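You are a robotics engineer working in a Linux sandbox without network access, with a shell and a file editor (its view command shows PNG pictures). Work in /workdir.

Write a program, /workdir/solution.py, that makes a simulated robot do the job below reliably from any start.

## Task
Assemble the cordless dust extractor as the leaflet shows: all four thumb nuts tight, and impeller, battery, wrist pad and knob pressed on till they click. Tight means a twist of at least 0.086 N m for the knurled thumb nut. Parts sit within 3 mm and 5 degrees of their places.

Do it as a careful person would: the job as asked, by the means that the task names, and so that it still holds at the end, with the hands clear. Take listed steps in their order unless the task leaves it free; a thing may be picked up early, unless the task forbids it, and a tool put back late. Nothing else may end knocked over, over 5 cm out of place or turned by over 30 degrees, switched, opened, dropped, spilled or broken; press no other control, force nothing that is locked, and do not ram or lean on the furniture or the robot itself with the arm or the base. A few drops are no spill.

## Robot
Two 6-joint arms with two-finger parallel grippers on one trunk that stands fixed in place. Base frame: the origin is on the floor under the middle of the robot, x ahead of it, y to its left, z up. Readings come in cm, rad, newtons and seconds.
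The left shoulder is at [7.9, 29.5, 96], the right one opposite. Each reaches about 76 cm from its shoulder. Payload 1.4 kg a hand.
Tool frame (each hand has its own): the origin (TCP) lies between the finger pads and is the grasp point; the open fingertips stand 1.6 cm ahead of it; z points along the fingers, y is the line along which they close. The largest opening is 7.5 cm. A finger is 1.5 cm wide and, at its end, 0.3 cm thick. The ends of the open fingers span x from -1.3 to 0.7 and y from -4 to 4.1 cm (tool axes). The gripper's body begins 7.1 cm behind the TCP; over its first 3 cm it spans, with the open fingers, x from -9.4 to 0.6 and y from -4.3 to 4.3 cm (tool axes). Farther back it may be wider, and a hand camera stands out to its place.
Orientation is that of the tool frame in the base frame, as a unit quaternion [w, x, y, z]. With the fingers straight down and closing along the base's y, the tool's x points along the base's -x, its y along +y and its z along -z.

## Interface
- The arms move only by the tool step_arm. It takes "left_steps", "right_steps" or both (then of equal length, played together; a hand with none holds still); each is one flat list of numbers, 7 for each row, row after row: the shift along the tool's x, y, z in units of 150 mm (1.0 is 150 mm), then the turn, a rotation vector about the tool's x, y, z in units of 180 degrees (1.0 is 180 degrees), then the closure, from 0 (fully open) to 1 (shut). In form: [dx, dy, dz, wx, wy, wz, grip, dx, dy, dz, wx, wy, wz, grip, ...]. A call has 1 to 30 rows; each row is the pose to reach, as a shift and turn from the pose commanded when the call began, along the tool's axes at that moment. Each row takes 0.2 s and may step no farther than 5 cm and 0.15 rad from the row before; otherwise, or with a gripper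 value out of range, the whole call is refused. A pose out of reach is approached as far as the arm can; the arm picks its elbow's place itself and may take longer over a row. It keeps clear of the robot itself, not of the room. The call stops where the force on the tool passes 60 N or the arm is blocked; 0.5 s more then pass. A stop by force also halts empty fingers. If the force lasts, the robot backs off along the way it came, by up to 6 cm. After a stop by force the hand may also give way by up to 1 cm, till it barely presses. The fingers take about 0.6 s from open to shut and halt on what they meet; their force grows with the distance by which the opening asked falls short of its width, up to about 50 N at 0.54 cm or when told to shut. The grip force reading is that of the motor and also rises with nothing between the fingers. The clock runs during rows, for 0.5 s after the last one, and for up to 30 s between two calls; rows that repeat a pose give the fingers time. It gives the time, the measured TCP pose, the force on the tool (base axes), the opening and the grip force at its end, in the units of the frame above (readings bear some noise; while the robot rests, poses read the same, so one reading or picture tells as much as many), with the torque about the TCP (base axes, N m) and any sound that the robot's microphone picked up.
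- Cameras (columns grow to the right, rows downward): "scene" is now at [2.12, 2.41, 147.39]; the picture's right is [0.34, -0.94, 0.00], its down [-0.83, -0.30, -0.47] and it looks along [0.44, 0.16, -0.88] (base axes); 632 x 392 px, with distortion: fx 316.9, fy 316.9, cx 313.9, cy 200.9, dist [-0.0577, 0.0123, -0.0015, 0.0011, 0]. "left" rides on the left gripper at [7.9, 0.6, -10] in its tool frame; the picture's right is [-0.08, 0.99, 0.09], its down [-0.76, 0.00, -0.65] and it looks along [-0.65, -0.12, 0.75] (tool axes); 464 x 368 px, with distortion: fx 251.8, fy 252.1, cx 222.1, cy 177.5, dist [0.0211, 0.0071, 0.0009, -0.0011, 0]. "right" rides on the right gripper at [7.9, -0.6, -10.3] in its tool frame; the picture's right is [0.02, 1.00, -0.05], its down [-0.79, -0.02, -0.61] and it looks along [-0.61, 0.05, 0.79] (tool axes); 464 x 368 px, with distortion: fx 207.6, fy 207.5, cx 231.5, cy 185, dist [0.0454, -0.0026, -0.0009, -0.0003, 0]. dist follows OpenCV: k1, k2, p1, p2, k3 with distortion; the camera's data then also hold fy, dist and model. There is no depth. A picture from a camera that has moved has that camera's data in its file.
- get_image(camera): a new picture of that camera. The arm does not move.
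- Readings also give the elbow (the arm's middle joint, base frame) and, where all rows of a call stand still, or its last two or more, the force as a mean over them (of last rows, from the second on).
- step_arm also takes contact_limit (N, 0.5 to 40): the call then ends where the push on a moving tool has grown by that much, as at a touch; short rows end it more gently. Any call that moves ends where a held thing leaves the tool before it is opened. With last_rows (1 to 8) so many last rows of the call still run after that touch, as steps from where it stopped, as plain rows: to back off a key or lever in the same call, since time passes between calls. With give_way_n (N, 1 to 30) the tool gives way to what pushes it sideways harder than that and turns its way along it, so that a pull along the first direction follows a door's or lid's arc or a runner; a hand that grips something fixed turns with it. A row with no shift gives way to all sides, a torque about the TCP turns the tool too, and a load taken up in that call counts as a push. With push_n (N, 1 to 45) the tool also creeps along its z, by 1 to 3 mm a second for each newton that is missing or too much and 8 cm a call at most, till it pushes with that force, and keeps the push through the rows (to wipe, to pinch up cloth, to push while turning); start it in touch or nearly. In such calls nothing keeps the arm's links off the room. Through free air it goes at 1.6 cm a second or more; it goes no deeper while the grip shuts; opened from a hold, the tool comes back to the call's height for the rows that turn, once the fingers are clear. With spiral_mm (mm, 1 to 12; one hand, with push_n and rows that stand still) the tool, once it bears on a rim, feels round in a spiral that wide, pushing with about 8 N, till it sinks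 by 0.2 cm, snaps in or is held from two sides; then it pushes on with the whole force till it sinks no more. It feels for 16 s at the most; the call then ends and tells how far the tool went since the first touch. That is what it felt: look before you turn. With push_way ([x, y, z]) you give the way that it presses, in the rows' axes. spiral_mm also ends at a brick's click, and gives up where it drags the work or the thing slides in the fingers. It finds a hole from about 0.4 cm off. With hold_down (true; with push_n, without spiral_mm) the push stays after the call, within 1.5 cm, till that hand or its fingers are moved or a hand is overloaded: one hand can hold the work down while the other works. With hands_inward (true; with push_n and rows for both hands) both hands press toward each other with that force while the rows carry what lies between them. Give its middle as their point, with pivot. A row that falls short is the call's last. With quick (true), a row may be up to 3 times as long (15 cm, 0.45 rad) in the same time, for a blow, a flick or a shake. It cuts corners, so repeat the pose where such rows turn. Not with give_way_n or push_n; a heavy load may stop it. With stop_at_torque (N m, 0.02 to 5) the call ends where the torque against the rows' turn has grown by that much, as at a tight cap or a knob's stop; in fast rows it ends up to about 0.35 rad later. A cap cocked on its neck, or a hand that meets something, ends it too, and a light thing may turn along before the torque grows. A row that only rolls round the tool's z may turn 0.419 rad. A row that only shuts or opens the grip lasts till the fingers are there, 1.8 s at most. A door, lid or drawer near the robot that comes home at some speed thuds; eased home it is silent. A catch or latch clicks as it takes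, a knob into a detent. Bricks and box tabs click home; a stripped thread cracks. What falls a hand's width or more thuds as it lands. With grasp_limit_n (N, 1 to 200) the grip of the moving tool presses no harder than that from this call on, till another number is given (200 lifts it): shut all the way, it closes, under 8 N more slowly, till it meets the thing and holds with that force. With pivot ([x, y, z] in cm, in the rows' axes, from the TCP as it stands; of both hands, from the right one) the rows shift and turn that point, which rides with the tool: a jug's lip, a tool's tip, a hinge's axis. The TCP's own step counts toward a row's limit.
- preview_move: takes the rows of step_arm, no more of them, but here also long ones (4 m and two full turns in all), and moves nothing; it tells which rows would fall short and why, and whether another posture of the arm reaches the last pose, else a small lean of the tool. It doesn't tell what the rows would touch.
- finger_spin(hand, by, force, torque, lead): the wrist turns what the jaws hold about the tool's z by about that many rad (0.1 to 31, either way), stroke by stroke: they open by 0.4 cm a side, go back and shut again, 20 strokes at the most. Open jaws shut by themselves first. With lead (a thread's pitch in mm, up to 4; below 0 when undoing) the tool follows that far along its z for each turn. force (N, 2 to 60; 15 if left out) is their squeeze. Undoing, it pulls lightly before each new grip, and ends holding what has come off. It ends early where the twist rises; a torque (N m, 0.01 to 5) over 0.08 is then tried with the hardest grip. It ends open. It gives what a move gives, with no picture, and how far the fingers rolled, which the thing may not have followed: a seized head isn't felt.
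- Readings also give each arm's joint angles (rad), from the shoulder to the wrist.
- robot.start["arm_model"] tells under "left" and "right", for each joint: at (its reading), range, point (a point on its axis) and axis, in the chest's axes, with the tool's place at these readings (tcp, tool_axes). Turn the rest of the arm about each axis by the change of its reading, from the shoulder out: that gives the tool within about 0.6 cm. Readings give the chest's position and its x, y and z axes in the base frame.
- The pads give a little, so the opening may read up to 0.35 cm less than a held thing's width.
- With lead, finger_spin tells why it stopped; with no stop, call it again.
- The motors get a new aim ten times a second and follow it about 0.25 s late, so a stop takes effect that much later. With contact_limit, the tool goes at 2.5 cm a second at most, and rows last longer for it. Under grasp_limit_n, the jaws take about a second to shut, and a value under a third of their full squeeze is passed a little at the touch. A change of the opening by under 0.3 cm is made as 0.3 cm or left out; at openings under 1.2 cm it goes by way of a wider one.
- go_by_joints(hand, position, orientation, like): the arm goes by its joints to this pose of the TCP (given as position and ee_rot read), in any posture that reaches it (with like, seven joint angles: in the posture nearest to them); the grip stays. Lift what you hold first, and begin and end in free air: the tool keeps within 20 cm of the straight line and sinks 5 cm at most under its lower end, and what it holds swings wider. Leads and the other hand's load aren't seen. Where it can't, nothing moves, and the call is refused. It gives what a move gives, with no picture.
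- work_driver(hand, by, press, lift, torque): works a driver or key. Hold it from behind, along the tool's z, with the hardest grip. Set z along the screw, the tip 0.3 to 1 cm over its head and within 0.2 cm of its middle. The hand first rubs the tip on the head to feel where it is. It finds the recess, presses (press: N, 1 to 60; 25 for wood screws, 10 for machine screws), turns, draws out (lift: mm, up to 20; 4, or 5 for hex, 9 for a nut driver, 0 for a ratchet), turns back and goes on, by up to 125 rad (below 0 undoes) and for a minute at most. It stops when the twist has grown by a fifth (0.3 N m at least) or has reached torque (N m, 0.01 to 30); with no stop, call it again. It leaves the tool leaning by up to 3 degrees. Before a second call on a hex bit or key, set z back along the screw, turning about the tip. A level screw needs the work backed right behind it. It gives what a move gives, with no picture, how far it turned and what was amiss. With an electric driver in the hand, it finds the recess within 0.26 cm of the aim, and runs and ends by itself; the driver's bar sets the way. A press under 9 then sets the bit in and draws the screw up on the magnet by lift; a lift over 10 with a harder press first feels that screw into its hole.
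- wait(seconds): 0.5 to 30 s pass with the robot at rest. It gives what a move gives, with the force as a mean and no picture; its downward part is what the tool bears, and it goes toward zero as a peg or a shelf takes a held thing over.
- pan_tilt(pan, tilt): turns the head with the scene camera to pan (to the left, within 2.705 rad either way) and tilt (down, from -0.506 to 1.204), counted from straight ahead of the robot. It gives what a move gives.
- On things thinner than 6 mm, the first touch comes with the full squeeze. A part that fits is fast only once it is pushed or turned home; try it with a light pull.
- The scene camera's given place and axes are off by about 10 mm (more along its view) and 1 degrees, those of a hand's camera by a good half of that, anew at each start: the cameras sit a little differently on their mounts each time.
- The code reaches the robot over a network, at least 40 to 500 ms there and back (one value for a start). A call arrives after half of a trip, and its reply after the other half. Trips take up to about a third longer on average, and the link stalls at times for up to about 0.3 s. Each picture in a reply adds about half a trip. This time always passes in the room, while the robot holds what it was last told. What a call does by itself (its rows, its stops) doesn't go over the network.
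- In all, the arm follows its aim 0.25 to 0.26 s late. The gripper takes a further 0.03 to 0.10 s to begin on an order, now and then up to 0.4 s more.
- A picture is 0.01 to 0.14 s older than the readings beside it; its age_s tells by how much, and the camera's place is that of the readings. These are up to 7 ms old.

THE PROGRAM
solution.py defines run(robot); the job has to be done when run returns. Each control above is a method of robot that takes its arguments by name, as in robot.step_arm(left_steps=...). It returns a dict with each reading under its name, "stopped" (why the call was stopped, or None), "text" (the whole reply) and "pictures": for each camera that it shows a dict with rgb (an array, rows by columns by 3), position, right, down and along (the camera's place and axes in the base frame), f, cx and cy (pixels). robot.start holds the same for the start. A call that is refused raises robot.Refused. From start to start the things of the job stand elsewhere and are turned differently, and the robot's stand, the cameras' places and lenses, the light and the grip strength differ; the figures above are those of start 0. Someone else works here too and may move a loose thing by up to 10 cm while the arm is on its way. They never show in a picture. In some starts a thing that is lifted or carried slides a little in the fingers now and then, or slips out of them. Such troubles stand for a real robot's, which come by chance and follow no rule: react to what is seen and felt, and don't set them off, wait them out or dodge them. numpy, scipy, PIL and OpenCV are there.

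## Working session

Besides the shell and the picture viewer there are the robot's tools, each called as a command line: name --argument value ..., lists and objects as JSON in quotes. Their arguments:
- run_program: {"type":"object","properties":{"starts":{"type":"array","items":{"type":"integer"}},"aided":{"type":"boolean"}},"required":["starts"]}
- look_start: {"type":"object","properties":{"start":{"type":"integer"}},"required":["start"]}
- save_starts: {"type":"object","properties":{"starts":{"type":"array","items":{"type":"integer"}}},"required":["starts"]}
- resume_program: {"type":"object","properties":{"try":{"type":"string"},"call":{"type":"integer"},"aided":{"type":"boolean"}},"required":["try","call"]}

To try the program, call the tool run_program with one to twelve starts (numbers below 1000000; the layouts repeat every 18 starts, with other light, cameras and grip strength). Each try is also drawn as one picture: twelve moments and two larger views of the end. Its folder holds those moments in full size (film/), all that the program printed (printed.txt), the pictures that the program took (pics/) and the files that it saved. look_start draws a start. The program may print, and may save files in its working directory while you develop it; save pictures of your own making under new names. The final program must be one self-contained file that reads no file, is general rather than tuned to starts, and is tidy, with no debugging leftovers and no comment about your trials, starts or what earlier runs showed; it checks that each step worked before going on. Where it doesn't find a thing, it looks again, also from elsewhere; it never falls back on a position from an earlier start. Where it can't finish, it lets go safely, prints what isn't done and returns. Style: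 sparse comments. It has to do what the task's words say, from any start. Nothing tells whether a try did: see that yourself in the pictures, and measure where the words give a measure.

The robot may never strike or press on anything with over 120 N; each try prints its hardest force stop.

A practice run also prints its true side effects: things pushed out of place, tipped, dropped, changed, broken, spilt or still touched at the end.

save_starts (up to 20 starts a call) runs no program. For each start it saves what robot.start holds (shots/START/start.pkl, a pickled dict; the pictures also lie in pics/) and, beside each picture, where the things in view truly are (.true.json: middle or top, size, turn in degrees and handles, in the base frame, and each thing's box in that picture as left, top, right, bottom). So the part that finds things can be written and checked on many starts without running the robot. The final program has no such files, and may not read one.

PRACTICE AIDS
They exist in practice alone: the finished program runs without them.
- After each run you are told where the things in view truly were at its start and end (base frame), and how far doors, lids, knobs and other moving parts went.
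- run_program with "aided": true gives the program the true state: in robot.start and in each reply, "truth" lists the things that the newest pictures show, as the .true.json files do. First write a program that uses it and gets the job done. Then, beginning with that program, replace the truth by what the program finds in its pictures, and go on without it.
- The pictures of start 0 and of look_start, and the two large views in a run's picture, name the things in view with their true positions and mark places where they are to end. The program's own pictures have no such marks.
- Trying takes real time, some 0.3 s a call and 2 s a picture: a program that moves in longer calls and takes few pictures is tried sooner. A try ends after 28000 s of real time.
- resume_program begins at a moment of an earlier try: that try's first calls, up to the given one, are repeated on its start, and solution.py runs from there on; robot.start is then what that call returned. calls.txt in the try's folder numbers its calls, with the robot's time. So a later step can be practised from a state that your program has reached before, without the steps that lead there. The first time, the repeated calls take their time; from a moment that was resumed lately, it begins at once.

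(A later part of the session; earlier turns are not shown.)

```bash
cd /workdir && cat src/a_geom.py src/b_vision.py
```

```text
"""Assembles the cordless dust extractor. Lengths are in cm, poses are 4x4 matrices."""
import contextlib
import dataclasses
import functools
import itertools

import cv2
import numpy as np
from scipy.spatial import ConvexHull

DEG = np.pi / 180
UP = np.array([0.0, 0.0, 1.0])
norm = np.linalg.norm


# ---------------------------------------------------------------- geometry

def rot(vector):
    return cv2.Rodrigues(np.asarray(vector, float))[0]


def rotvec(R):
    v = np.array([R[2, 1] - R[1, 2], R[0, 2] - R[2, 0], R[1, 0] - R[0, 1]]) / 2
    return v if v @ v < 1e-8 and np.trace(R) > 0 else cv2.Rodrigues(R)[0].ravel()


def rot_z(angle):
    return rot([0, 0, angle])


def pose(R=None, p=(0, 0, 0)):
    T = np.eye(4)
    if R is not None:
        T[:3, :3] = R
    T[:3, 3] = p
    return T


def shift(x=0.0, y=0.0, z=0.0):
    return pose(p=(x, y, z))


def spin(angle):
    return pose(rot_z(angle))


def inv(T):
    return pose(T[:3, :3].T, -T[:3, :3].T @ T[:3, 3])


def apply(T, points):
    return np.asarray(points, float) @ T[:3, :3].T + T[:3, 3]


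def nudge(T, step):
    """T shifted by step[:3] and turned about its own origin by step[3:], in the outer axes."""
    return pose(rot(step[3:]) @ T[:3, :3], T[:3, 3] + step[:3])


def gap(A, B):
    """The step that nudges B onto A."""
    return np.concatenate([A[:3, 3] - B[:3, 3], rotvec(A[:3, :3] @ B[:3, :3].T)])


def yaw_of(T):
    return np.arctan2(T[1, 0] - T[0, 1], T[0, 0] + T[1, 1])


def tilt_of(T):
    return np.arccos(np.clip(T[2, 2], -1, 1))


def wrap(angle, period=2 * np.pi):
    return (angle + period / 2) % period - period / 2


def unit(v):
    return v / (norm(v, axis=-1, keepdims=True) + 1e-12)


def from_quaternion(q):
    v = np.asarray(q[1:], float)
    return rot(unit(v) * 2 * np.arctan2(norm(v), q[0]))


def to_quaternion(R):
    v = rotvec(R)
    return [float(x) for x in (np.cos(norm(v) / 2), *(unit(v) * np.sin(norm(v) / 2)))]


def spread(xy, z, tilt, yaw):
    """Information matrix of a pose from its standard deviations (cm, degrees)."""
    return np.diag(np.array([xy, xy, z, tilt * DEG, tilt * DEG, yaw * DEG]) ** -2.0)


# ---------------------------------------------------------------- shapes and outline fitting

# For each paint: the mix of R, G and B that is higher inside its outline than outside.
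PAINTS = {
    "dark": (-.33, -.33, -.33), "light": (.33, .33, .33), "orange": (1, -1.1, 0), "brass": (.65, 0, -1.1),
    "teal": (-1, .7, .3), "blue": (-.6, -.4, 1), "sky": (-.7, 0, 1), "pink": (.8, -1.2, .4), "paper": (.2, -.3, -.6),
    "white": (0, .25, .75), "mirror": (0, 0, 0), "plain": (0, 0, 0),
}
PAINT_NAMES = list(PAINTS)
PAINT_MIX = np.array(list(PAINTS.values()), float)
MIRROR = PAINT_NAMES.index("mirror")


class Solid:
    """A convex piece of a thing. A marking hides nothing; keep picks the edge points to follow."""

    def __init__(self, corners, paint="plain", marking=False, keep=None, step=0.2):
        self.corners = np.asarray(corners, float)
        self.paint = PAINT_NAMES.index(paint)
        self.marking = marking
        hull = ConvexHull(self.corners)
        self.planes = np.unique(hull.equations.round(5), axis=0)
        self.centre = self.corners.mean(0)
        self.radius = norm(self.corners - self.centre, axis=1).max()
        edges = []
        for i, (face, neighbours) in enumerate(zip(hull.simplices, hull.neighbors)):
            for k, j in enumerate(neighbours):
                one, other = hull.equations[i, :3], hull.equations[j, :3]
                if j > i and one @ other < 0.9999:
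                    a, b = self.corners[np.delete(face, k)]
                    n = max(1, round(norm(b - a) / step)) if norm(b - a) > 0.03 else 0
                    edges += [(a + (b - a) * (m + 0.5) / n, unit(b - a), one, other) for m in range(n)]
        self.edges = np.array(edges)
        self.frame = self.edges[:, 0]
        if paint == "plain":
            self.edges = self.edges[:0]
        elif keep is not None:
            self.edges = self.edges[keep(*self.edges[:, 0].T)]

    def hit(self, eye, rays):
        """How far along each unit ray from eye this solid begins (inf where it is missed)."""
        reach = np.full(len(rays), np.inf)
        to_centre = self.centre - eye
        near = to_centre @ to_centre - (rays @ to_centre) ** 2 < self.radius ** 2
        if near.any():
            slope = rays[near] @ self.planes[:, :3].T + 1e-12
            t = -(self.planes[:, :3] @ eye + self.planes[:, 3]) / slope
            enter, leave = np.where(slope < 0, t, 0).max(1), np.where(slope > 0, t, np.inf).min(1)
            reach[near] = np.where(enter < leave, enter, np.inf)
        return reach


def ring(radius, z, at=(0, 0), n=32):
    a = np.arange(n) * 2 * np.pi / n
    return np.c_[at[0] + radius * np.cos(a), at[1] + radius * np.sin(a), np.full(n, z)]


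def oblong(hx, hy, z, at=(0, 0), corner=0.0):
    a = np.linspace(0, np.pi / 2, 5 if corner else 1)
    quarter = np.c_[hx - corner + corner * np.cos(a), hy - corner + corner * np.sin(a)]
    xy = np.vstack([quarter * s for s in itertools.product((1, -1), repeat=2)]) + at
    return np.c_[xy, np.full(len(xy), z)]


def turned(profile, paint, n=32, **more):
    return Solid(np.vstack([ring(radius, z, n=n) for radius, z in profile]), paint, **more)


def rounded(profile, paint, **more):
    return Solid(np.vstack([oblong(hx, hy, z, corner=corner) for hx, hy, corner, z in profile]), paint, **more)


def spot(radius, z, paint, at=(0, 0), n=16, **more):
    return drum(radius, z - 0.01, z, paint, at, n, marking=True, **more)


def patch(hx, hy, z, paint, at=(0, 0), corner=0.0, **more):
    return block(hx, hy, z - 0.01, z, paint, at, corner, marking=True, **more)


def drum(radius, z0, z1, paint="plain", at=(0, 0), n=32, **more):
    return Solid(np.vstack([ring(radius, z0, at, n), ring(radius, z1, at, n)]), paint, **more)


def block(hx, hy, z0, z1, paint="plain", at=(0, 0), corner=0.0, **more):
    return Solid(np.vstack([oblong(hx, hy, z0, at, corner), oblong(hx, hy, z1, at, corner)]), paint, **more)


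class View:
    """A picture with its lens; T is the pose of the camera in the frame that things are given in."""

    def __init__(self, picture):
        self.rgb = np.asarray(picture["rgb"], np.float32)
        self.focal = np.array([picture["f"], picture.get("fy", picture["f"])])
        self.middle = np.array([picture["cx"], picture["cy"]])
        self.dist = np.asarray(picture.get("dist", np.zeros(5)), float)
        u, _, vt = np.linalg.svd(np.c_[picture["right"], picture["down"], picture["along"]])
        self.given = pose(u @ vt, picture["position"])
        self.T = self.given
        self.slopes, self.fingers = {}, ([], np.eye(4))
        self.size = np.array(self.rgb.shape[1::-1])

    def project(self, points):
        c = (np.asarray(points, float) - self.T[:3, 3]) @ self.T[:3, :3]
        depth = np.maximum(c[..., 2], 1e-3)
        x, y = np.clip(c[..., 0] / depth, -2, 2), np.clip(c[..., 1] / depth, -2, 2)
        k1, k2, p1, p2, k3 = self.dist
        r2 = np.minimum(x * x + y * y, 2.6)
        k = 1 + r2 * (k1 + r2 * (k2 + r2 * k3))
        bent = np.stack([x * k + 2 * p1 * x * y + p2 * (r2 + 2 * x * x),
                         y * k + p1 * (r2 + 2 * y * y) + 2 * p2 * x * y], -1)
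        return bent * self.focal + self.middle

    def rays(self, pixels):
        flat = ((np.asarray(pixels, float) - self.middle) / self.focal).reshape(-1, 1, 2)
        xy = cv2.undistortPoints(flat, np.eye(3), self.dist)[:, 0]
        return unit(np.c_[xy, np.ones(len(xy))]) @ self.T[:3, :3].T

    def on_level(self, pixels, z):
        rays = self.rays(pixels)
        return self.T[:3, 3] + rays * ((z - self.T[2, 3]) / np.minimum(rays[:, 2:], -1e-3))

    def inside(self, pixels, margin=3):
        return ((pixels > margin) & (pixels < self.size - 1 - margin)).all(-1)

    def sample(self, pixels, image=None):
        grid = np.asarray(pixels, np.float32)
        return cv2.remap(self.rgb if image is None else image, grid, None, cv2.INTER_CUBIC,
                         borderMode=cv2.BORDER_REPLICATE)


def first_hit(eye, rays, bodies):
    """Distance to, and paint of, the nearest solid of bodies (pairs of shape and pose) on each ray."""
    reach, paint = np.full(len(rays), np.inf), np.full(len(rays), -1)
    for shape, T in bodies:
        local_eye, local_rays = (eye - T[:3, 3]) @ T[:3, :3], rays @ T[:3, :3]
        for solid in shape:
            if not solid.marking:
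                t = solid.hit(local_eye, local_rays)
                paint[t < reach] = solid.paint
                reach = np.minimum(reach, t)
    return reach, paint


def outline(view, shape, T, others=()):
    """The visible outline of a shape: its own points, their outward pixel normals and their paints."""
    eye = apply(inv(T), view.T[:3, 3])
    rows = []
    for solid in shape:
        p, along, one, other = solid.edges.transpose(1, 0, 2)
        sight = p - eye
        rim = (one * sight).sum(1) * (other * sight).sum(1) < 0
        out = unit(np.cross(along[rim], sight[rim]))
        out *= np.sign((out * (p[rim] - solid.centre)).sum(1))[:, None]
        rows.append(np.c_[p[rim], along[rim], out, np.tile([solid.paint, solid.marking], (rim.sum(), 1))])
    rows = np.vstack(rows)
    rows = rows[view.inside(view.project(apply(T, rows[:, :3])), 5)]
    p, along, out, paint, marking = rows[:, :3], rows[:, 3:6], rows[:, 6:9], rows[:, 9].astype(int), rows[:, 10] > 0
    depth = norm(p - eye, axis=1)
    pixel = (depth / view.focal[0])[:, None]
    seen = np.ones(len(p), bool)
    for offset, bodies in ((2.0, [(shape, T), *others]), (0.1, [(shape, T)]), (-2.0, others)):
        reach, behind = first_hit(view.T[:3, 3], unit(p + offset * pixel * out - eye) @ T[:3, :3].T, bodies)
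        seen &= reach > depth - 0.1 - 3 * abs(offset) * pixel[:, 0]
        if offset > 0:
            seen &= (behind != paint) | marking
    p, along, out = p[seen], along[seen], out[seen]
    at = view.project(apply(T, p))
    tangent = unit(view.project(apply(T, p + 0.01 * along)) - at)
    normal = tangent[:, ::-1] * [1, -1]
    normal *= np.sign((normal * (view.project(apply(T, p + 0.01 * out)) - at)).sum(1))[:, None]
    return p, normal, paint[seen]


def edge_strength(view, at, normal, paint, steps):
    """How much each step along each normal looks like the edge of that paint (grey levels a pixel)."""
    line = at[:, None] + normal[:, None] * np.r_[steps[0] - 0.5, steps, steps[-1] + 0.5][:, None]
    side = (normal[:, ::-1] * [0.8, -0.8])[:, None]
    colour = (view.sample(line - side) + view.sample(line) + view.sample(line + side)) / 3
    fall = colour[:, :-2] - colour[:, 2:]
    strength = np.einsum("nsc,nc->ns", fall, PAINT_MIX[paint])
    strength[paint == MIRROR] = norm(fall[paint == MIRROR], axis=2) / 2
    return strength


def find_edges(view, at, normal, paint, reach):
    steps = np.arange(-reach - 1, reach + 1.01, 0.5)
    strength = edge_strength(view, at, normal, paint, steps)
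    a, b, c = strength[:, :-2], strength[:, 1:-1], strength[:, 2:]
    merit = np.sqrt(np.maximum(b, 0)) * (b >= a) * (b > c) * np.exp(-0.5 * (steps[1:-1] / reach) ** 2)
    n, k = np.arange(len(at)), merit.argmax(1)
    a, b, c = a[n, k], b[n, k], c[n, k]
    offset = steps[k + 1] + 0.25 * np.clip((a - c) / np.minimum(a - 2 * b + c, -1e-6), -1, 1)
    return offset, np.clip((b - 2) / 8, 0, 1) * (merit[n, k] > 0)


class Fit:
    """A shape's pose T from its outline in a view. info weighs it; share is the part of the outline found."""

    def __init__(self, view, shape, T, prior, others=(), reaches=(8, 5, 3, 2), mean=None):
        mean = T if mean is None else mean
        self.T, self.info, self.share, self.count = T, np.zeros((6, 6)), 0.0, 0
        for reach in reaches:
            p, normal, paint = outline(view, shape, T, others)
            if len(p) < 8:
                return
            at = view.project(apply(T, p))
            offset, trust = find_edges(view, at, normal, paint, reach)
            goal = (at * normal).sum(1) + offset
            for width in (1.0, 0.5, 0.3, 0.25):
                world = apply(T, p)
                now = (view.project(world) * normal).sum(1)
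                slope = (((view.project(world + 1e-3 * np.eye(3)[:, None]) * normal).sum(2) - now) / 1e-3).T
                J = np.c_[slope, np.cross(world - T[:3, 3], slope)]
                miss = goal - now
                weight = trust / (1 + (miss / (width * reach)) ** 2) ** 2 / (0.3 * reach) ** 2
                info = J.T @ (J * weight[:, None])
                T = nudge(T, np.linalg.solve(info + prior, J.T @ (weight * miss) + prior @ gap(mean, T)))
        found = (abs(miss) < 0.9) & (trust > 0.2)
        self.T, self.info, self.share, self.count = T, info, found.mean(), found.sum()
        self.points, self.normal, self.miss, self.trust = p, normal, miss, trust


def slopes(view, paint, blur):
    """Picture of the direction in which a paint fades, as complex numbers of length up to 1."""
    if (paint, blur) not in view.slopes:
        level = cv2.GaussianBlur(view.rgb @ PAINT_MIX[paint].astype(np.float32), (0, 0), blur)
        g = -(cv2.Sobel(level, -1, 1, 0) + 1j * cv2.Sobel(level, -1, 0, 1)) / 8
        view.slopes[paint, blur] = np.pad(g / (abs(g) + 4 / blur), 100)
    return view.slopes[paint, blur]


def match(view, shape, T, others, radius, blur=1.5, peaks=3):
    """Slides the outline over the picture by up to radius pixels; gives the best (score, pose) pairs."""
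    p, normal, paint = outline(view, shape, T, others)
    if len(p) < 8:
        return []
    pick = np.linspace(0, len(p) - 1, min(len(p), 140)).astype(int)
    at = view.project(apply(T, p[pick])).round().astype(int) + 100
    r = int(min(radius, 99))
    score = np.zeros((2 * r + 1, 2 * r + 1), np.float32)
    for (u, v), n, k in zip(at, normal[pick], paint[pick]):
        g = slopes(view, 0 if k == MIRROR else k, blur)[v - r:v + r + 1, u - r:u + r + 1]
        agree = g.real * np.float32(n[0]) + g.imag * np.float32(n[1])
        score += agree * (agree if k == MIRROR else np.maximum(agree, 0))
    score /= len(pick)
    middle = apply(T, p.mean(0))
    pixel, distance = view.project(middle), norm(middle - view.T[:3, 3])
    found = []
    for _ in range(peaks):
        v, u = np.unravel_index(score.argmax(), score.shape)
        moved = view.T[:3, 3] + view.rays(pixel + [u - r, v - r])[0] * distance
        found.append((float(score[v, u]), shift(*(moved - middle)) @ T))
        score[max(v - 4, 0):v + 5, max(u - 4, 0):u + 5] = 0
    return found


def merit(fit):
    return fit.share * fit.count ** 0.3


def search(view, shape, guesses, prior, others=(), radius=30, tries=3, reaches=(7, 4, 3, 2), blur=1.5):
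    """The best fit of a shape near any of the guessed poses, or None."""
    found = sorted((m for T in guesses for m in match(view, shape, T, others, radius, blur)), key=lambda m: -m[0])
    fits = [Fit(view, shape, T, prior, others, reaches) for _, T in found[:tries]]
    return max(fits, key=merit, default=None)
```

```bash
cd /workdir && cat src/c_parts.py src/d_kin.py
```

```text
# ---------------------------------------------------------------- the parts, each with its origin under its middle

FAN, BAY, SHAFT = (0.0, 2.6), (-2.0, -6.2), (4.6, -6.2)
DECK, PLATE, STUD_TOP, SHAFT_TOP = 1.4, 1.9, 5.95, 2.6
HOLES = [(x, y) for x in (-3.575, 3.575) for y in (-3.575, 3.575)]
STUDS = [(FAN[0] + x, FAN[1] + y) for x, y in HOLES]


def chassis_shape():
    plate = [oblong(half, half, z, FAN) for half, z in ((5.45, DECK), (5.45, 1.76), (5.33, PLATE))]
    shape = [block(6.7, 9.2, DECK - 0.01, DECK, "light", corner=0.8, step=0.35),
             block(6.6, 9.1, 0, DECK - 0.1, corner=0.8, step=1), Solid(np.vstack(plate), "dark", step=0.3)]
    for s in (1, -1):
        shape += [block(0.15, 2.2, DECK, 2.5, "dark", (BAY[0] + 3.65 * s, BAY[1])),
                  block(0.5, 0.3, DECK, DECK + 0.02, "brass", (-4.5, BAY[1] + 0.8 * s), marking=True)]
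        shape += [block(1.2, 0.15, DECK, 2.5, "dark", (BAY[0] + 2.6 * s, BAY[1] + 2.05 * t)) for t in (1, -1)]
    return shape + [drum(0.2, PLATE, STUD_TOP, at=at, n=6) for at in STUDS] + [drum(0.3, DECK, SHAFT_TOP, at=SHAFT, n=6)]


@functools.lru_cache(64)
def finger_shape(width):
    cuts = [[(x, y + width / 2, z) for x in xs for y in ys] for z, xs, ys in (
        (1.37, (-0.61, 0.64), (0, 0.276)), (-1.34, (-2.88, 0.65), (0.068, 0.758)), (-5.3, (-6.95, 0.666), (0.483, 2.41)))]
    shape = []
    for s in (1, -1):
        tip, knuckle, root = np.array(cuts) * [1, s, 1]
        shape += [Solid([*tip, *knuckle], "dark", step=0.15),
                  Solid([*knuckle, *root], "dark", keep=lambda x, y, z: (x > 0) & (z > -4.5) | (z > -2), step=0.15)]
    return shape + [block(5.2, 5.5, -10, -5.3, at=(-4.4, 0), step=5)]


def four_sides(half, length, thickness):
    """Half sizes and middles of the four sides of a square."""
    return [((thickness, length)[::s], (half * t, 0)[::s]) for s in (1, -1) for t in (1, -1)]


def frame_shape():
    shape = [block(4, 4, 0, 2.5, "dark", corner=0.48, marking=True, step=0.25), drum(1.57, 0, 0.3),
             spot(3.76, 2.5, "mirror", n=64, step=0.4), spot(3.76, 0.01, "light", n=64, step=0.4),
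             turned([(1.18, 0.75), (1.18, 1.56), (1.09, 1.65)], "orange")]
    for k in range(16):
        u = ring(1, 0, n=16)[[k - 1, k], :2]
        wall = np.vstack([u * 3.83, u * np.minimum(3.95 / abs(u).max(1), 5.4)[:, None]])
        shape.append(Solid([(*xy, z) for xy in wall for z in (0, 2.48)], step=3))
    return shape + [spot(0.24, 2.5, "dark", at) for at in HOLES]


def impeller_shape():
    blade = [(1.6, -0.58, 0.45), (1.6, 0.285, 1.63), *np.linspace((3.6, -0.3, 0.07), (3.6, 0.415, 1.6), 4)]
    blade = [(r * np.cos(a), r * np.sin(a), z + d) for r, a, z in blade for d in (-0.04, 0.04)]
    return [turned([(1.6, 0), (1.6, 1.74), (1.35, 1.94)], "teal"), drum(0.99, 1.94, 3.15, "teal", n=16),
            *(Solid(apply(spin(k * 2 * np.pi / 7), blade), "teal", step=0.25) for k in range(7))]


def nut_shape():
    return [drum(0.48, 0, 0.36, "brass", step=0.1), drum(0.87, 0.36, 1.28, "brass", step=0.1),
            spot(0.84, 1.28, "mirror", n=32), spot(0.21, 1.28, "dark", n=32), spot(0.21, 0.01, "dark", n=24)]


def battery_shape():
    levels = [(3.4 - d, 1.81 - d, 0.49 - d, h) for d, z in ((0.42, 0), (0.12, 0.12), (0, 0.42)) for h in (z, 1.9 - z)]
    return [rounded(levels, "blue"), patch(2.5, 1.31, 1.9, "light")]


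def pad_shape():
    cushion = [(4.01, 2.39, 1.2, 2.27), (4.01, 2.39, 1.2, 2.85), (3.92, 2.29, 1.2, 3), (3.66, 2.02, 1.2, 3.3), (2.6, 1.3, 1, 3.5)]
    return [block(4.15, 2.54, 0, 2.27, "light", corner=0.4), rounded(cushion, "pink")]


def hood_shape():
    return [block(5.8, 5.8, 0, 8.4, "white", corner=0.5, marking=True, step=0.3), patch(5.5, 5.5, 8.4, "dark", corner=0.2, step=0.3),
            *(block(*half, 0, 8.38, at=at, step=1) for half, at in four_sides(5.66, 5.58, 0.12)),
            *(block(*half, 6.76, 7.23, "pink", at, marking=True, step=0.5) for half, at in four_sides(5.8, 5.2, 0.005))]


def filter_shape():
    return [block(5.4, 5.4, 0, 0.9, "sky", corner=0.35, step=0.3), block(0.4, 2, 0.9, 2.1, "sky", marking=True),
            block(0.35, 1.9, 0.9, 2.05, step=1), *(patch(2.3, 5, 0.9, "paper", (x, 0), step=0.35) for x in (2.7, -2.7))]


def grille_shape():
    def off_spokes(x, y, z):
        return np.minimum(abs(x), abs(y)) > 0.45
    rings = ((5, "dark"), (4.63, "light"), (4.31, "dark"), (3.18, "light"), (2.86, "dark"))
    return [block(5.8, 5.8, 0.74, 0.75, "mirror", corner=0.5, step=0.3), drum(1.16, 0.75, 2.03),
            *(patch(half, half, 0.75, paint, keep=off_spokes, step=0.7) for half, paint in rings)]


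@dataclasses.dataclass(eq=False)
class Kind:
    """size: half length, half width, height, corner radius. fold: how many ways round it fits.
    The fingers hold it across width, their tips at floor, at one of holds (x, y, yaw)."""
    name: str
    shape: list
    size: tuple
    fold: int = 24
    width: float = 0.0
    floor: float = 0.0
    squeeze: float = 30.0
    holds: tuple = tuple((0, 0, k * 15 * DEG) for k in range(24))
    boxes: tuple = ()

    @property
    def small(self):
        return self.size[0] < 2


ACROSS = ((0, 0, 0), (0, 0, np.pi))
CHASSIS = Kind("chassis", chassis_shape(), (6.7, 9.2, 6, 0.8), 1, boxes=(
    ((0, 0), (6.7, 9.2, DECK, 0.8)), (FAN, (5.45, 5.45, PLATE, 0)), (SHAFT, (0.4, 0.4, SHAFT_TOP, 0.4)),
    *((at, (0.2, 0.2, STUD_TOP, 0.2)) for at in STUDS)))
DAMPER = Kind("damper", [turned([(0.6, 0.03), (0.7, 0.13), (0.7, 0.9), (0.6, 1)], "orange"), spot(0.23, 0.97, "dark", n=32)],
              (0.7, 0.7, 1, 0.7), width=1.4, squeeze=15)
NUT = Kind("thumb nut", nut_shape(), (0.88, 0.88, 1.3, 0.88), width=1.75, squeeze=20)
KNOB = Kind("knob", [turned([(1.09, 0), (1.08, 1.36), (0.96, 1.48)], "dark"), spot(0.76, 1.48, "light", n=32)],
            (1.1, 1.1, 1.5, 1.1), width=2.15)
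FRAME = Kind("fan frame", frame_shape(), (4, 4, 2.5, 0.5), 4, width=2.36, floor=0.45)
IMPELLER = Kind("impeller", impeller_shape(), (3.6, 3.6, 3.2, 3.6), width=2.0, floor=2.1,
                boxes=(((0, 0), (3.6, 3.6, 1.7, 3.6)), ((0, 0), (1.3, 1.3, 3.2, 1.3))))
BATTERY = Kind("battery", battery_shape(), (3.45, 1.85, 1.9, 0.5), 2, width=3.7, floor=0.6, holds=ACROSS)
PAD = Kind("wrist pad", pad_shape(), (4.15, 2.55, 3.5, 0.4), 2, width=5.1, floor=0.9, holds=ACROSS)
HOOD = Kind("hood", hood_shape(), (5.8, 5.8, 8.4, 0.5), 4, width=0.3, floor=6.7, squeeze=45,
            holds=tuple((*apply(spin(k * np.pi / 2), (x, 5.65, 0))[:2], k * np.pi / 2 + yaw)
                        for k in range(4) for x, yaw in ((0, 0), (0, np.pi), (-2.5, 0), (2.5, np.pi))),
            boxes=tuple((at, (*half, 8.4, 0)) for half, at in four_sides(5.65, 5.8, 0.15)))
FILTER = Kind("filter", filter_shape(), (5.4, 5.4, 2.2, 0.3), 2, width=0.8, floor=1.1,
              holds=((0, 0, np.pi / 2), (0, 0, -np.pi / 2)), boxes=(((0, 0), (5.4, 5.4, 0.9, 0.3)), ((0, 0), (0.4, 2, 2.2, 0))))
GRILLE = Kind("grille", grille_shape(), (5.8, 5.8, 2.1, 0.5), 4, width=2.3, floor=0.9,
              boxes=(((0, 0), (5.8, 5.8, 0.75, 0.5)), ((0, 0), (1.2, 1.2, 2.1, 1.2))))
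PEGS = [(-3.3, -17.5), *((-9.8, 12.8 + 4.57 * k) for k in range(4)), *((-9.4, -12.65 - 5.03 * k) for k in range(4))]
BOARD = Kind("board", [patch(14.36, 38.88, 0.9, "blue", step=0.5)], (14.5, 39, 0.9, 0), 2, boxes=(
    ((0, 0), (14.5, 39, 0.9, 0)), ((-1.3, 17), (1.3, 1.3, 1.3, 1.3)), *((at, (0.25, 0.25, 1.7, 0.25)) for at in PEGS)))


@dataclasses.dataclass(eq=False)
class Thing:
    """T is where it lies; while it is held, grip is its pose in the tool frame; once fitted, seat is that on the chassis."""
    kind: Kind
    T: np.ndarray
    grip: np.ndarray = None
    seat: np.ndarray = None

    @property
    def body(self):
        return self.kind.shape, self.T


# ---------------------------------------------------------------- kinematics

JOINT_LOW = np.array([-2.583, -1.536, 0.36, -1.536, 0.035, -2.059])
JOINT_HIGH = np.array([3.019, 2.059, 3.054, 1.536, 3.107, 2.059])
JOINT_SQUARE = np.array([0, 0, 1, 1, 1, 0]) * np.pi / 2
LINKS = np.array([[2, 0, 0], [0, 0, 26.4], [24.5, 0, 6], [0, 0, -7.4], [0, 0, 0], [-4.4, 0, -16.63]])
FINGERS_DOWN = np.diag([-1.0, 1.0, -1.0])


def shoulder(side):
    return np.array([6.0, 30.0 * side, 96.0])


def chain(side, q):
    """The tool's pose, and a point on and the direction of each joint's axis. side is 1 for the left arm."""
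    own_axes = np.array([[0, 0, -side], [0, 1, 0], [0, 1, 0], [0, 1, 0], [side, 0, 0], [0, 0, side]], float)
    R, p, points, axes = np.eye(3), shoulder(side), [], []
    for axis, angle, link in zip(own_axes, q - JOINT_SQUARE, LINKS):
        points.append(p)
        axes.append(R @ axis)
        R = R @ rot(axis * angle)
        p = p + R @ link
    return pose(R @ FINGERS_DOWN, p), np.array(points), np.array(axes)


def forward(side, q):
    return chain(side, q)[0]


def jacobian(side, q, point=None):
    T, points, axes = chain(side, q)
    return np.c_[np.cross(axes, (T[:3, 3] if point is None else point) - points), axes].T


def inverse(side, T, margin=0.0):
    """Joint angles for a tool pose, or None where a joint would come within margin of its end."""
    M = T[:3, :3] @ FINGERS_DOWN
    wrist = T[:3, 3] - M @ LINKS[5] - shoulder(side)
    heading = np.arctan2(wrist[1], wrist[0])
    M = rot_z(-heading) @ M
    pitch, sway, roll = np.arctan2(M[0, 2], M[2, 2]), -np.arcsin(np.clip(M[1, 2], -1, 1)), np.arctan2(M[1, 0], M[1, 1])
    out = np.hypot(*wrist[:2]) - LINKS[0, 0] - LINKS[3, 2] * np.sin(pitch)
    up = wrist[2] - LINKS[3, 2] * np.cos(pitch)
    upper, fore = norm(LINKS[1]), norm(LINKS[2])
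    bend = (out * out + up * up - upper ** 2 - fore ** 2) / (2 * upper * fore)
    if abs(bend) > 1:
        return None
    bend = np.arccos(bend)
    lift = np.arctan2(out, up) - np.arctan2(fore * np.sin(bend), upper + fore * np.cos(bend))
    elbow = bend + np.arctan2(LINKS[2, 2], LINKS[2, 0])
    q = np.array([-side * heading, lift, elbow, pitch - lift - elbow + np.pi, side * sway + np.pi / 2, side * roll])
    return q if (q > JOINT_LOW + margin).all() and (q < JOINT_HIGH - margin).all() else None


def read_joints(hand, side, reply):
    """The joint angles of a reply, made finer by its tool pose."""
    q = np.delete(np.asarray(reply[hand + "_joint angles"], float), 2)
    told = pose(from_quaternion(reply[hand + "_ee_rot"]), reply[hand + "_position"])
    weight = np.repeat([1 / 0.012, 1 / 0.0007], 3)
    A = np.vstack([jacobian(side, q) * weight[:, None], np.eye(6) / 0.00033])
    return q + np.linalg.lstsq(A, np.r_[gap(told, forward(side, q)) * weight, np.zeros(6)], rcond=None)[0]


class Calibration:
    """How an arm truly stands for its readings: its mount, joint zeros, sag, and the camera's mount."""

    USUAL = np.r_[0, 0, 0, 0, -0.01, 0, np.zeros(6), 0, 0.0012, 0.0005, 0.008, 0.015, 0.005, np.zeros(6)]
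    SPREAD = np.r_[1.3, 1.3, 1.3, 0.007, 0.009, 0.015, 0.015, 0.02, 0.015, 0.04, 0.035, 0.04,
                   1e-4, 0.001, 0.001, 0.004, 0.01, 0.005, [0.6] * 3, [0.008] * 3]
    UNSTEADY = np.array([1.5, 0.9, 0.8, 1.5, 1.8, 1.8]) * 1e-3

    def __init__(self, side, mount):
        self.side, self.told_mount = side, mount
        self.x, self.cov = self.USUAL.copy(), np.diag(self.SPREAD ** 2)
        self.sightings, self.finger_fits = [], []

    @property
    def mount(self):
        return nudge(self.told_mount, self.x[18:])

    def weight(self, q):
        """The torque of the arm's own weight about each joint (N m)."""
        T, points, axes = chain(self.side, q)
        middles = np.vstack([(points[1:5] + points[2:]) / 2, apply(T, [-4, 0, -11])])
        masses = np.triu(np.tile([1.47, 0.98, 0.47, 0.4, 0.7], (6, 1)), -1)
        lever = masses @ middles - masses.sum(1)[:, None] * points
        return 0.0981 * (lever[:, 0] * axes[:, 1] - lever[:, 1] * axes[:, 0])

    def tool(self, q):
        base = nudge(shift(*shoulder(self.side)), self.x[:6]) @ shift(*-shoulder(self.side))
        return base @ forward(self.side, q + self.x[6:12] + self.x[12:18] * self.weight(q))

    def joints(self, T, margin=0.0, rounds=2):
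        """The readings at which the tool truly has the pose T, or None."""
        base = nudge(shift(*shoulder(self.side)), self.x[:6]) @ shift(*-shoulder(self.side))
        true = inverse(self.side, inv(base) @ T, -0.11)
        if true is None:
            return None
        q = true - self.x[6:12]
        for _ in range(rounds):
            q = true - self.x[6:12] - self.x[12:18] * self.weight(q)
        return q if (q > JOINT_LOW + margin).all() and (q < JOINT_HIGH - margin).all() else None

    def effect(self, q, point):
        """How a thing that the camera sees at point seems to move with each parameter."""
        def about(origin):
            return np.block([[np.eye(3), np.cross(point - origin, np.eye(3))], [np.zeros((3, 3)), np.eye(3)]])
        T, J = self.tool(q), jacobian(self.side, q, point)
        camera = about((T @ self.mount)[:3, 3]) @ np.kron(np.eye(2), T[:3, :3])
        return np.hstack([about(shoulder(self.side)), J, J * self.weight(q), camera])

    def wobble(self, q, point):
        J = jacobian(self.side, q, point) * self.UNSTEADY
        return J @ J.T + np.diag([0.02 ** 2] * 3 + [0.001 ** 2] * 3)

    def doubt(self, q, point):
        """Covariance of where a thing at point is seen from these readings."""
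        A = self.effect(q, point)
        return A @ self.cov @ A.T + self.wobble(q, point)

    def add(self, q, view, fit, known):
        """Notes that a thing whose pose is known was seen as fit."""
        cov = np.linalg.inv(fit.info / 4 + spread(3, 3, 20, 20)) + self.wobble(q, known[:3, 3])
        self.sightings.append((q, inv(view.T) @ fit.T, np.linalg.inv(cov), known))

    def solve(self, rounds=3):
        for step in range(rounds):
            H = np.diag(self.SPREAD ** -2.0)
            g = H @ (self.USUAL - self.x)
            for q, seen, info, known in self.sightings:
                T = self.tool(q) @ self.mount @ seen
                A, miss = self.effect(q, T[:3, 3]), gap(known, T)
                trust = 1 / (1 + miss @ info @ miss / 30) if step else 1
                H += trust * A.T @ info @ A
                g += trust * A.T @ info @ miss
            for seen, info in self.finger_fits:
                T, A = self.mount @ seen, np.eye(6)
                A[:3, 3:] = np.cross(T[:3, 3] - self.mount[:3, 3], np.eye(3))
                H[18:, 18:] += A.T @ info @ A
                g[18:] += A.T @ info @ gap(np.eye(4), T)
            self.cov = np.linalg.inv(H)
            self.x = self.x + self.cov @ g
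```

```bash
cd /workdir && cat src/e_arm.py src/f_room.py
```

```text
# ---------------------------------------------------------------- one arm

class Trouble(Exception):
    """A step did not go as planned."""


class Arm:
    """Drives an arm by its joints, allowing for their friction and play. q is where the links stand."""

    PLAY = np.array([2.6, 1.0, 0.3, 0.8, 1.8, 2.0]) * 1e-3
    DRAG = np.array([8, 30, 15, 17, 18, 20]) * 1e-3
    STIFFNESS = np.array([80, 80, 80, 10, 10, 10.0])

    def __init__(self, robot, hand):
        self.robot, self.hand, self.side = robot, hand, 1 if hand == "left" else -1
        self.motor = read_joints(hand, self.side, robot.start)
        self.q, self.aim = self.motor.copy(), self.motor.copy()
        self.trail = np.outer([0, 1, -1], self.DRAG)
        self.width = self.opening = robot.start[hand + "_grip_width"]
        camera = View(robot.start["pictures"].get(hand) or robot.get_image(camera=hand)["pictures"][hand]).given
        self.cal = Calibration(self.side, inv(forward(self.side, self.q)) @ camera)
        self.held = None

    @property
    def tool(self):
        return self.cal.tool(self.q)

    def read(self, reply):
        self.reply = reply
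        self.motor = read_joints(self.hand, self.side, reply)
        self.q = np.clip(self.q, self.motor - self.PLAY, self.motor + self.PLAY)
        self.width = reply[self.hand + "_grip_width"]
        why = reply["stopped"] or next((key for key in reply if "out of reach" in key), None)
        dev_reply(self, reply)  #dev
        return why

    def play(self, aims, openings=None, **options):
        """Sends the motors through these aims; gives why the call ended early, or None."""
        openings = np.broadcast_to(self.opening if openings is None else openings, len(aims))
        rows, last = [], self.aim
        for aim, opening in zip(aims, openings):
            step = gap(forward(self.side, aim), forward(self.side, last))
            parts = int(max(norm(step[:3]) / 4.5, norm(step[3:]) / 0.14)) + 1
            rows += [(last + (aim - last) * (k + 1) / parts, opening) for k in range(parts)]
            last = aim
        for first in range(0, len(rows), 30):
            origin, steps = inv(forward(self.side, self.aim)), []
            for self.aim, self.opening in rows[first:first + 30]:
                T = origin @ forward(self.side, self.aim)
                steps += [*T[:3, 3] / 15, *rotvec(T[:3, :3]) / np.pi, np.clip(1 - self.opening / 7.5, 0, 1)]
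            why = self.read(self.robot.step_arm(**{self.hand + "_steps": [float(x) for x in steps]}, **options))
            if why:
                return why
        return None

    def follow(self, path, opening=None, extra=0.0, **options):
        """Leads the links along a path of joint angles, each motor aiming ahead by its friction."""
        aims, way, turn, last = [], np.zeros(6, int), self.q.copy(), self.q.copy()
        for q in path:
            now = np.where(abs(q - last) > 0.0006, np.sign(q - last), way).astype(int)
            turn = np.where(now != way, last, turn)
            way, last = now, np.where((q - last) * now > 0, q, last)
            aims.append(q + way * self.PLAY + self.trail[way, range(6)])
        before = self.motor
        why = self.play(np.array(aims) + extra, opening, **options)
        ran = (abs(last - turn) > 0.02) & (abs(self.motor - before) > 0.008)
        if not why and not np.any(extra):
            self.q = np.where(ran, self.motor - way * self.PLAY, self.q)
            lag = way * np.clip(way * (self.aim - self.motor), 0.4 * self.DRAG, 1.8 * self.DRAG)
            self.trail[way, range(6)] += 0.5 * ran * (lag - self.trail[way, range(6)])
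        return why

    def sweep(self, q0, q1, pace=4.0):
        """Rows of an even joint move in steps of up to pace cm, easing off at the end."""
        poses = [forward(self.side, q0 + (q1 - q0) * k / 6) for k in range(7)]
        steps = np.array([gap(a, b) for a, b in zip(poses[1:], poses)])
        n = int(6 * max(norm(steps[:, :3], axis=1).max(), norm(steps[:, 3:], axis=1).max() * 31) / pace) + 1
        return [q0 + (q1 - q0) * k / n for k in (*range(1, n), n - 0.4, n - 0.1, n)]

    def line(self, T, pace=2.0):
        """Rows of a straight move of the tool, as far as it can go."""
        start, path = self.tool, []
        step = gap(T, start)
        n = int(max(norm(step[:3]), 31 * norm(step[3:])) / pace) + 1
        for k in (*range(1, n), n - 0.4, n - 0.1, n):
            q = self.cal.joints(nudge(start, step * k / n), 0.02)
            if q is None:
                break
            path.append(q)
        return path or [self.q]

    def glide(self, T, opening=None, pace=2.0):
        return self.follow(self.line(T, pace), opening)

    def rise(self, height, opening=None, pace=2.0):
        return self.glide(shift(z=height) @ self.tool, opening, pace)

    def grip(self, opening, squeeze=200):
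        self.play([self.motor] * (3 if opening else 7), opening, grasp_limit_n=float(squeeze))

    def landing(self, goal, point):
        """For a tool point that is to land as at goal by a dip of the shoulder alone:
        the miss as things stand, and the joint steps that mend it."""
        tool = self.tool
        here = apply(tool, point)
        error = np.r_[apply(goal, point) - here, gap(goal, tool)[3:]]
        J = jacobian(self.side, self.q, apply(forward(self.side, self.q), point))
        weight = np.array([100, 100, 100, 50, 50, 150])
        steps = np.linalg.lstsq(np.vstack([J * weight[:, None], np.diag([100, 0, 1e5, 20, 20, 20])]),
                                np.r_[error * weight, np.zeros(6)], rcond=None)[0]
        return error - J[:, 1] * error[2] / J[2, 1], steps

    def trim(self, goal, point, tolerance):
        """Mends the landing with the joints that move in fine steps."""
        boost = np.zeros(6)
        for _ in range(6):
            miss, steps = self.landing(goal, point)
            say("   trim", showgap(miss), steps * 1e3, boost * 1e3)  #dev
            way = (np.sign(steps) * (abs(steps) > [0.0012, 9, 9, tolerance / 40, tolerance / 30, 0.005])).astype(int)
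            if not way.any() or norm(miss[:2]) < tolerance and abs(miss[5]) < 0.007:
                return
            before, boost = self.motor, boost * (boost * way > 0)
            aim = np.where(way, self.q + steps + way * self.PLAY + self.trail[way, range(6)] + boost, before)
            self.play([aim - way * short for short in (0.006, 0.002, 0)])
            boost += 0.5 * way * np.maximum(way * self.landing(goal, point)[1], 0) + 0.001 * way * (abs(self.motor - before) < 0.0007)

    def bearing(self, force, point):
        """How far ahead the motors must aim for a tool point to bear with this force."""
        J = jacobian(self.side, self.q, apply(forward(self.side, self.q), point))
        return J[:3].T @ force / 100 / self.STIFFNESS

    def dip(self, goal, point, force=0.0):
        """Lowers the shoulder alone till the tool point is at its goal, and bears on it."""
        step = self.landing(goal, point)[1][1] + self.bearing(-force * UP, point)[1]
        aims = np.tile(self.motor, (5, 1))
        aims[:, 1] = self.q[1] + self.PLAY[1] + self.trail[1, 1] + step * np.array([0.25, 0.5, 0.75, 1, 1])
        self.play(aims)

    def look(self):
        reply = self.robot.get_image(camera=self.hand)
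        view = View(reply["pictures"][self.hand])
        view.q, view.width = self.q.copy(), self.width
        self.place(view)  #dev
        dev_view(self, view, reply)  #dev
        return self.place(view)

    def place(self, view):
        view.tool = self.cal.tool(view.q)
        view.T = view.tool @ self.cal.mount
        view.fingers = (finger_shape(round(view.width, 2)), view.tool)
        return view

    def learn_fingers(self, view):
        """Notes where the camera sees its own fingers."""
        camera, view.T = view.T, self.cal.mount
        shape, prior = view.fingers[0], spread(0.8, 0.8, 1, 1)
        if self.cal.finger_fits:
            fit = Fit(view, shape, np.eye(4), prior)
        else:
            fit = search(view, shape, [shift(z=z) for z in (-0.7, 0, 0.7)], prior, radius=30, reaches=(10, 7, 4, 3, 2))
        if fit and fit.share > 0.5:
            cov = np.linalg.inv(fit.info / 10 + prior) + np.linalg.inv(spread(0.03, 0.03, 0.3, 0.3))
            self.cal.finger_fits.append((inv(view.T) @ fit.T, np.linalg.inv(cov)))
        view.T = camera
        return fit


# ---------------------------------------------------------------- the room: what is where, and ways through it

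SHELF = (16.5, 58, 7.5, 0)
TIPS = np.array([0, 0, 1.4])
PITCHES = np.arange(-35, 36, 5) * DEG


def grip_pose(point, yaw, pitch):
    """The tool pose with the fingertips down at point, the fingers pointing outward by pitch."""
    depth = max(0.6 * np.sin(pitch), -0.4 * np.sin(pitch)) + 0.45 * np.cos(pitch)
    return pose(rot_z(yaw) @ rot([0, -pitch, 0]) @ FINGERS_DOWN, point + depth * UP) @ shift(z=-1.15)


def lattice(*ranges):
    return np.array(list(itertools.product(*(np.linspace(*r) for r in ranges))))


@functools.lru_cache(64)
def finger_points(opening):
    rows = [(x, s * (opening / 2 + np.interp(z, (-5.3, -1.3, 1.6), (2.4, 0.76, 0.3)) * out), z)
            for z in np.linspace(1.6, -5.3, 10) for x in np.linspace(0.64, z - 1.9, round(4.5 - z))
            for s in (1, -1) for out in (0, 1)]
    return np.array(rows)


# Balls (x, y, z, radius) that fill the gripper's body and its camera.
HAND = np.vstack([lattice((-8.4, -0.2, 5), (-4.2, 4.2, 5), (-6.6, -9.5, 2), (1.5, 1.5, 1)),
                  [(8.5, 0, -10.8, 3.2), (4, 0, -12.5, 2.5), (-4.4, 0, -13, 4), (-4.4, 0, -17, 4.5)]])


def packed(boxes):
    """Boxes, given as pairs of a pose and a size as in Kind, made ready for box_distances."""
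    return np.array([inv(T) for T, _ in boxes]), np.array([size for _, size in boxes], float)


def box_distances(boxes, points):
    frames, sizes = boxes
    local = points @ frames[:, :3, :3].transpose(0, 2, 1) + frames[:, None, :3, 3]
    inner = abs(local[..., :2]) - (sizes[:, None, :2] - sizes[:, None, 3:])
    side = norm(np.maximum(inner, 0), axis=2) + np.minimum(inner.max(2), 0) - sizes[:, 3:]
    up = abs(local[..., 2] - sizes[:, 2:3] / 2) - sizes[:, 2:3] / 2
    return np.hypot(np.maximum(side, 0), np.maximum(up, 0)) + np.minimum(np.maximum(side, up), 0)


class Room:
    def __init__(self, robot):
        self.robot = robot
        self.arms = [Arm(robot, "left"), Arm(robot, "right")]
        self.things, self.board, self.chassis, self.active = [], None, None, None

    @property
    def level(self):
        return self.board.T[2, 3] + BOARD.size[2]

    def obstacles(self, arm, skip=()):
        leaflet = self.board.T @ shift(x=17.5) @ pose(rot([0, 33 * DEG, 0]))
        boxes = [(shift(z=self.board.T[2, 3] - 20), (200, 200, 20, 0)), (shift(*arm.cal.x[:2], 78.5 + arm.cal.x[2]), SHELF),
                 (leaflet @ shift(x=10), (10, 24, 32, 0)), (self.rest(-arm.side) @ shift(z=-30), (11, 7, 32, 0))]
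        for thing in (self.board, *self.things):
            if thing not in skip and thing.grip is None:
                boxes += [(thing.T @ shift(*at), size) for at, size in thing.kind.boxes or [((0, 0), thing.kind.size)]]
        return packed(boxes)

    @staticmethod
    def clearance(arm, q, opening, boxes, landing=False):
        """Room left round the arm and its load. When landing, what lies lower than the fingertips is no matter to them."""
        T, joints = arm.cal.tool(q), chain(arm.side, q)[1]
        balls = np.vstack([apply(T, HAND[:, :3]), np.linspace(joints[2], joints[3], 6)])
        room = (box_distances(boxes, balls) - np.r_[HAND[:, 3], [5] * 6]).min()
        points = apply(T, finger_points(round(opening, 1)))
        if landing:
            lowest = points[points[:, 2].argmin()]
            high = boxes[0][:, 2, :3] @ lowest + boxes[0][:, 2, 3] + 0.25 < boxes[1][:, 2]
            boxes = boxes[0][high], boxes[1][high]
        elif arm.held:
            hx, hy, height, _ = arm.held.kind.size
            n = int(hx) + 2
            points = np.vstack([points, apply(T @ arm.held.grip, lattice((-hx, hx, n), (-hy, hy, n), (0, height, 2)))])
        return box_distances(boxes, points).min(initial=room)

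    def strain(self, arm, T, opening, boxes, rise):
        """How awkward it is to land the tool at T from rise above it; inf where it cannot be done."""
        q = arm.cal.joints(T, 0.08)
        high = q is not None and arm.cal.joints(shift(z=rise) @ T, 0.04)
        if q is None or high is None:
            return np.inf
        room = min(self.clearance(arm, at, opening, boxes, True) for at in (q, high))
        slack = min(0.4, (q - JOINT_LOW).min(), (JOINT_HIGH - q).min())
        return 1 / min(room, 1.2) + 0.1 / slack + 0.15 * q[5] ** 2 if room > 0.15 else np.inf

    def lifted(self, arm, q, height):
        """Joint angles near q with the tool at least this high over the board."""
        T = arm.cal.tool(q)
        out = unit((T[:3, 3] - shoulder(arm.side)) * [1, 1, 0])
        for away, pitch in ((0, 0), (0, 0.15), (-3, 0.1), (3, 0.3), (0, 0.45), (6, 0.6), (9, 0.8)):
            step = np.r_[away * out + max(0, self.level + height - T[2, 3]) * UP, pitch * np.cross(out, UP)]
            raised = arm.cal.joints(nudge(T, step), 0.05)
            if raised is not None:
                return raised
        return q

    def travel(self, arm, T, opening=None):
        """Moves the tool to T through free air."""
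        other = self.arms[arm is self.arms[0]]
        if arm is not self.active:
            self.park(other)
            self.active = arm
        goal, boxes = arm.cal.joints(T, 0.02), self.obstacles(arm)
        if goal is None:
            raise Trouble("the place is out of reach")
        wide = arm.width if opening is None else max(arm.width, opening)
        ends = [(arm.cal.tool(q), self.clearance(arm, q, wide, boxes)) for q in (arm.q, goal)]

        def shortage(corners):
            worst = 0.0
            for q in (q for a, b in zip(corners, corners[1:]) for q in arm.sweep(a, b, 2.0)[:-2]):
                at = arm.cal.tool(q)[:3, 3]
                wanted = min(3, *(room - 0.3 + 0.2 * norm(at - end[:3, 3]) for end, room in ends))
                worst = max(worst, wanted - self.clearance(arm, q, wide, boxes))
            return worst

        hub = arm.cal.joints(grip_pose(np.array([33, 18 * arm.side, self.level + 19]), -0.4 * arm.side, 0.3))
        routes = [[self.lifted(arm, arm.q, h), *via, self.lifted(arm, goal, h)]
                  for h, via in ((0, ()), (9, ()), (13, ()), (17, ()), (22, ()), (15, [hub]), (22, [hub]))]
        best = np.inf, None
        for route in routes:
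            corners = [arm.q, *route, goal]
            best = min(best, (shortage(corners), corners), key=lambda option: option[0])
            if best[0] == 0:
                break
        short, corners = best
        say("travel", arm.hand, show(T), "short", short, "ends", ends[0][1], ends[1][1])  #dev
        if short > 2:
            raise Trouble("there is no free way")
        legs = [arm.sweep(a, b) for a, b in zip(corners, corners[1:]) if abs(a - b).max() > 0.002]
        arm.follow([q for leg in legs for q in leg] or [goal], opening)

    def rest(self, side):
        return grip_pose(np.array([26, 48 * side, 96]), 0.6 * side, 0.1)

    def park(self, arm):
        if arm is self.active:
            self.travel(arm, self.rest(arm.side))
            self.active = None
```

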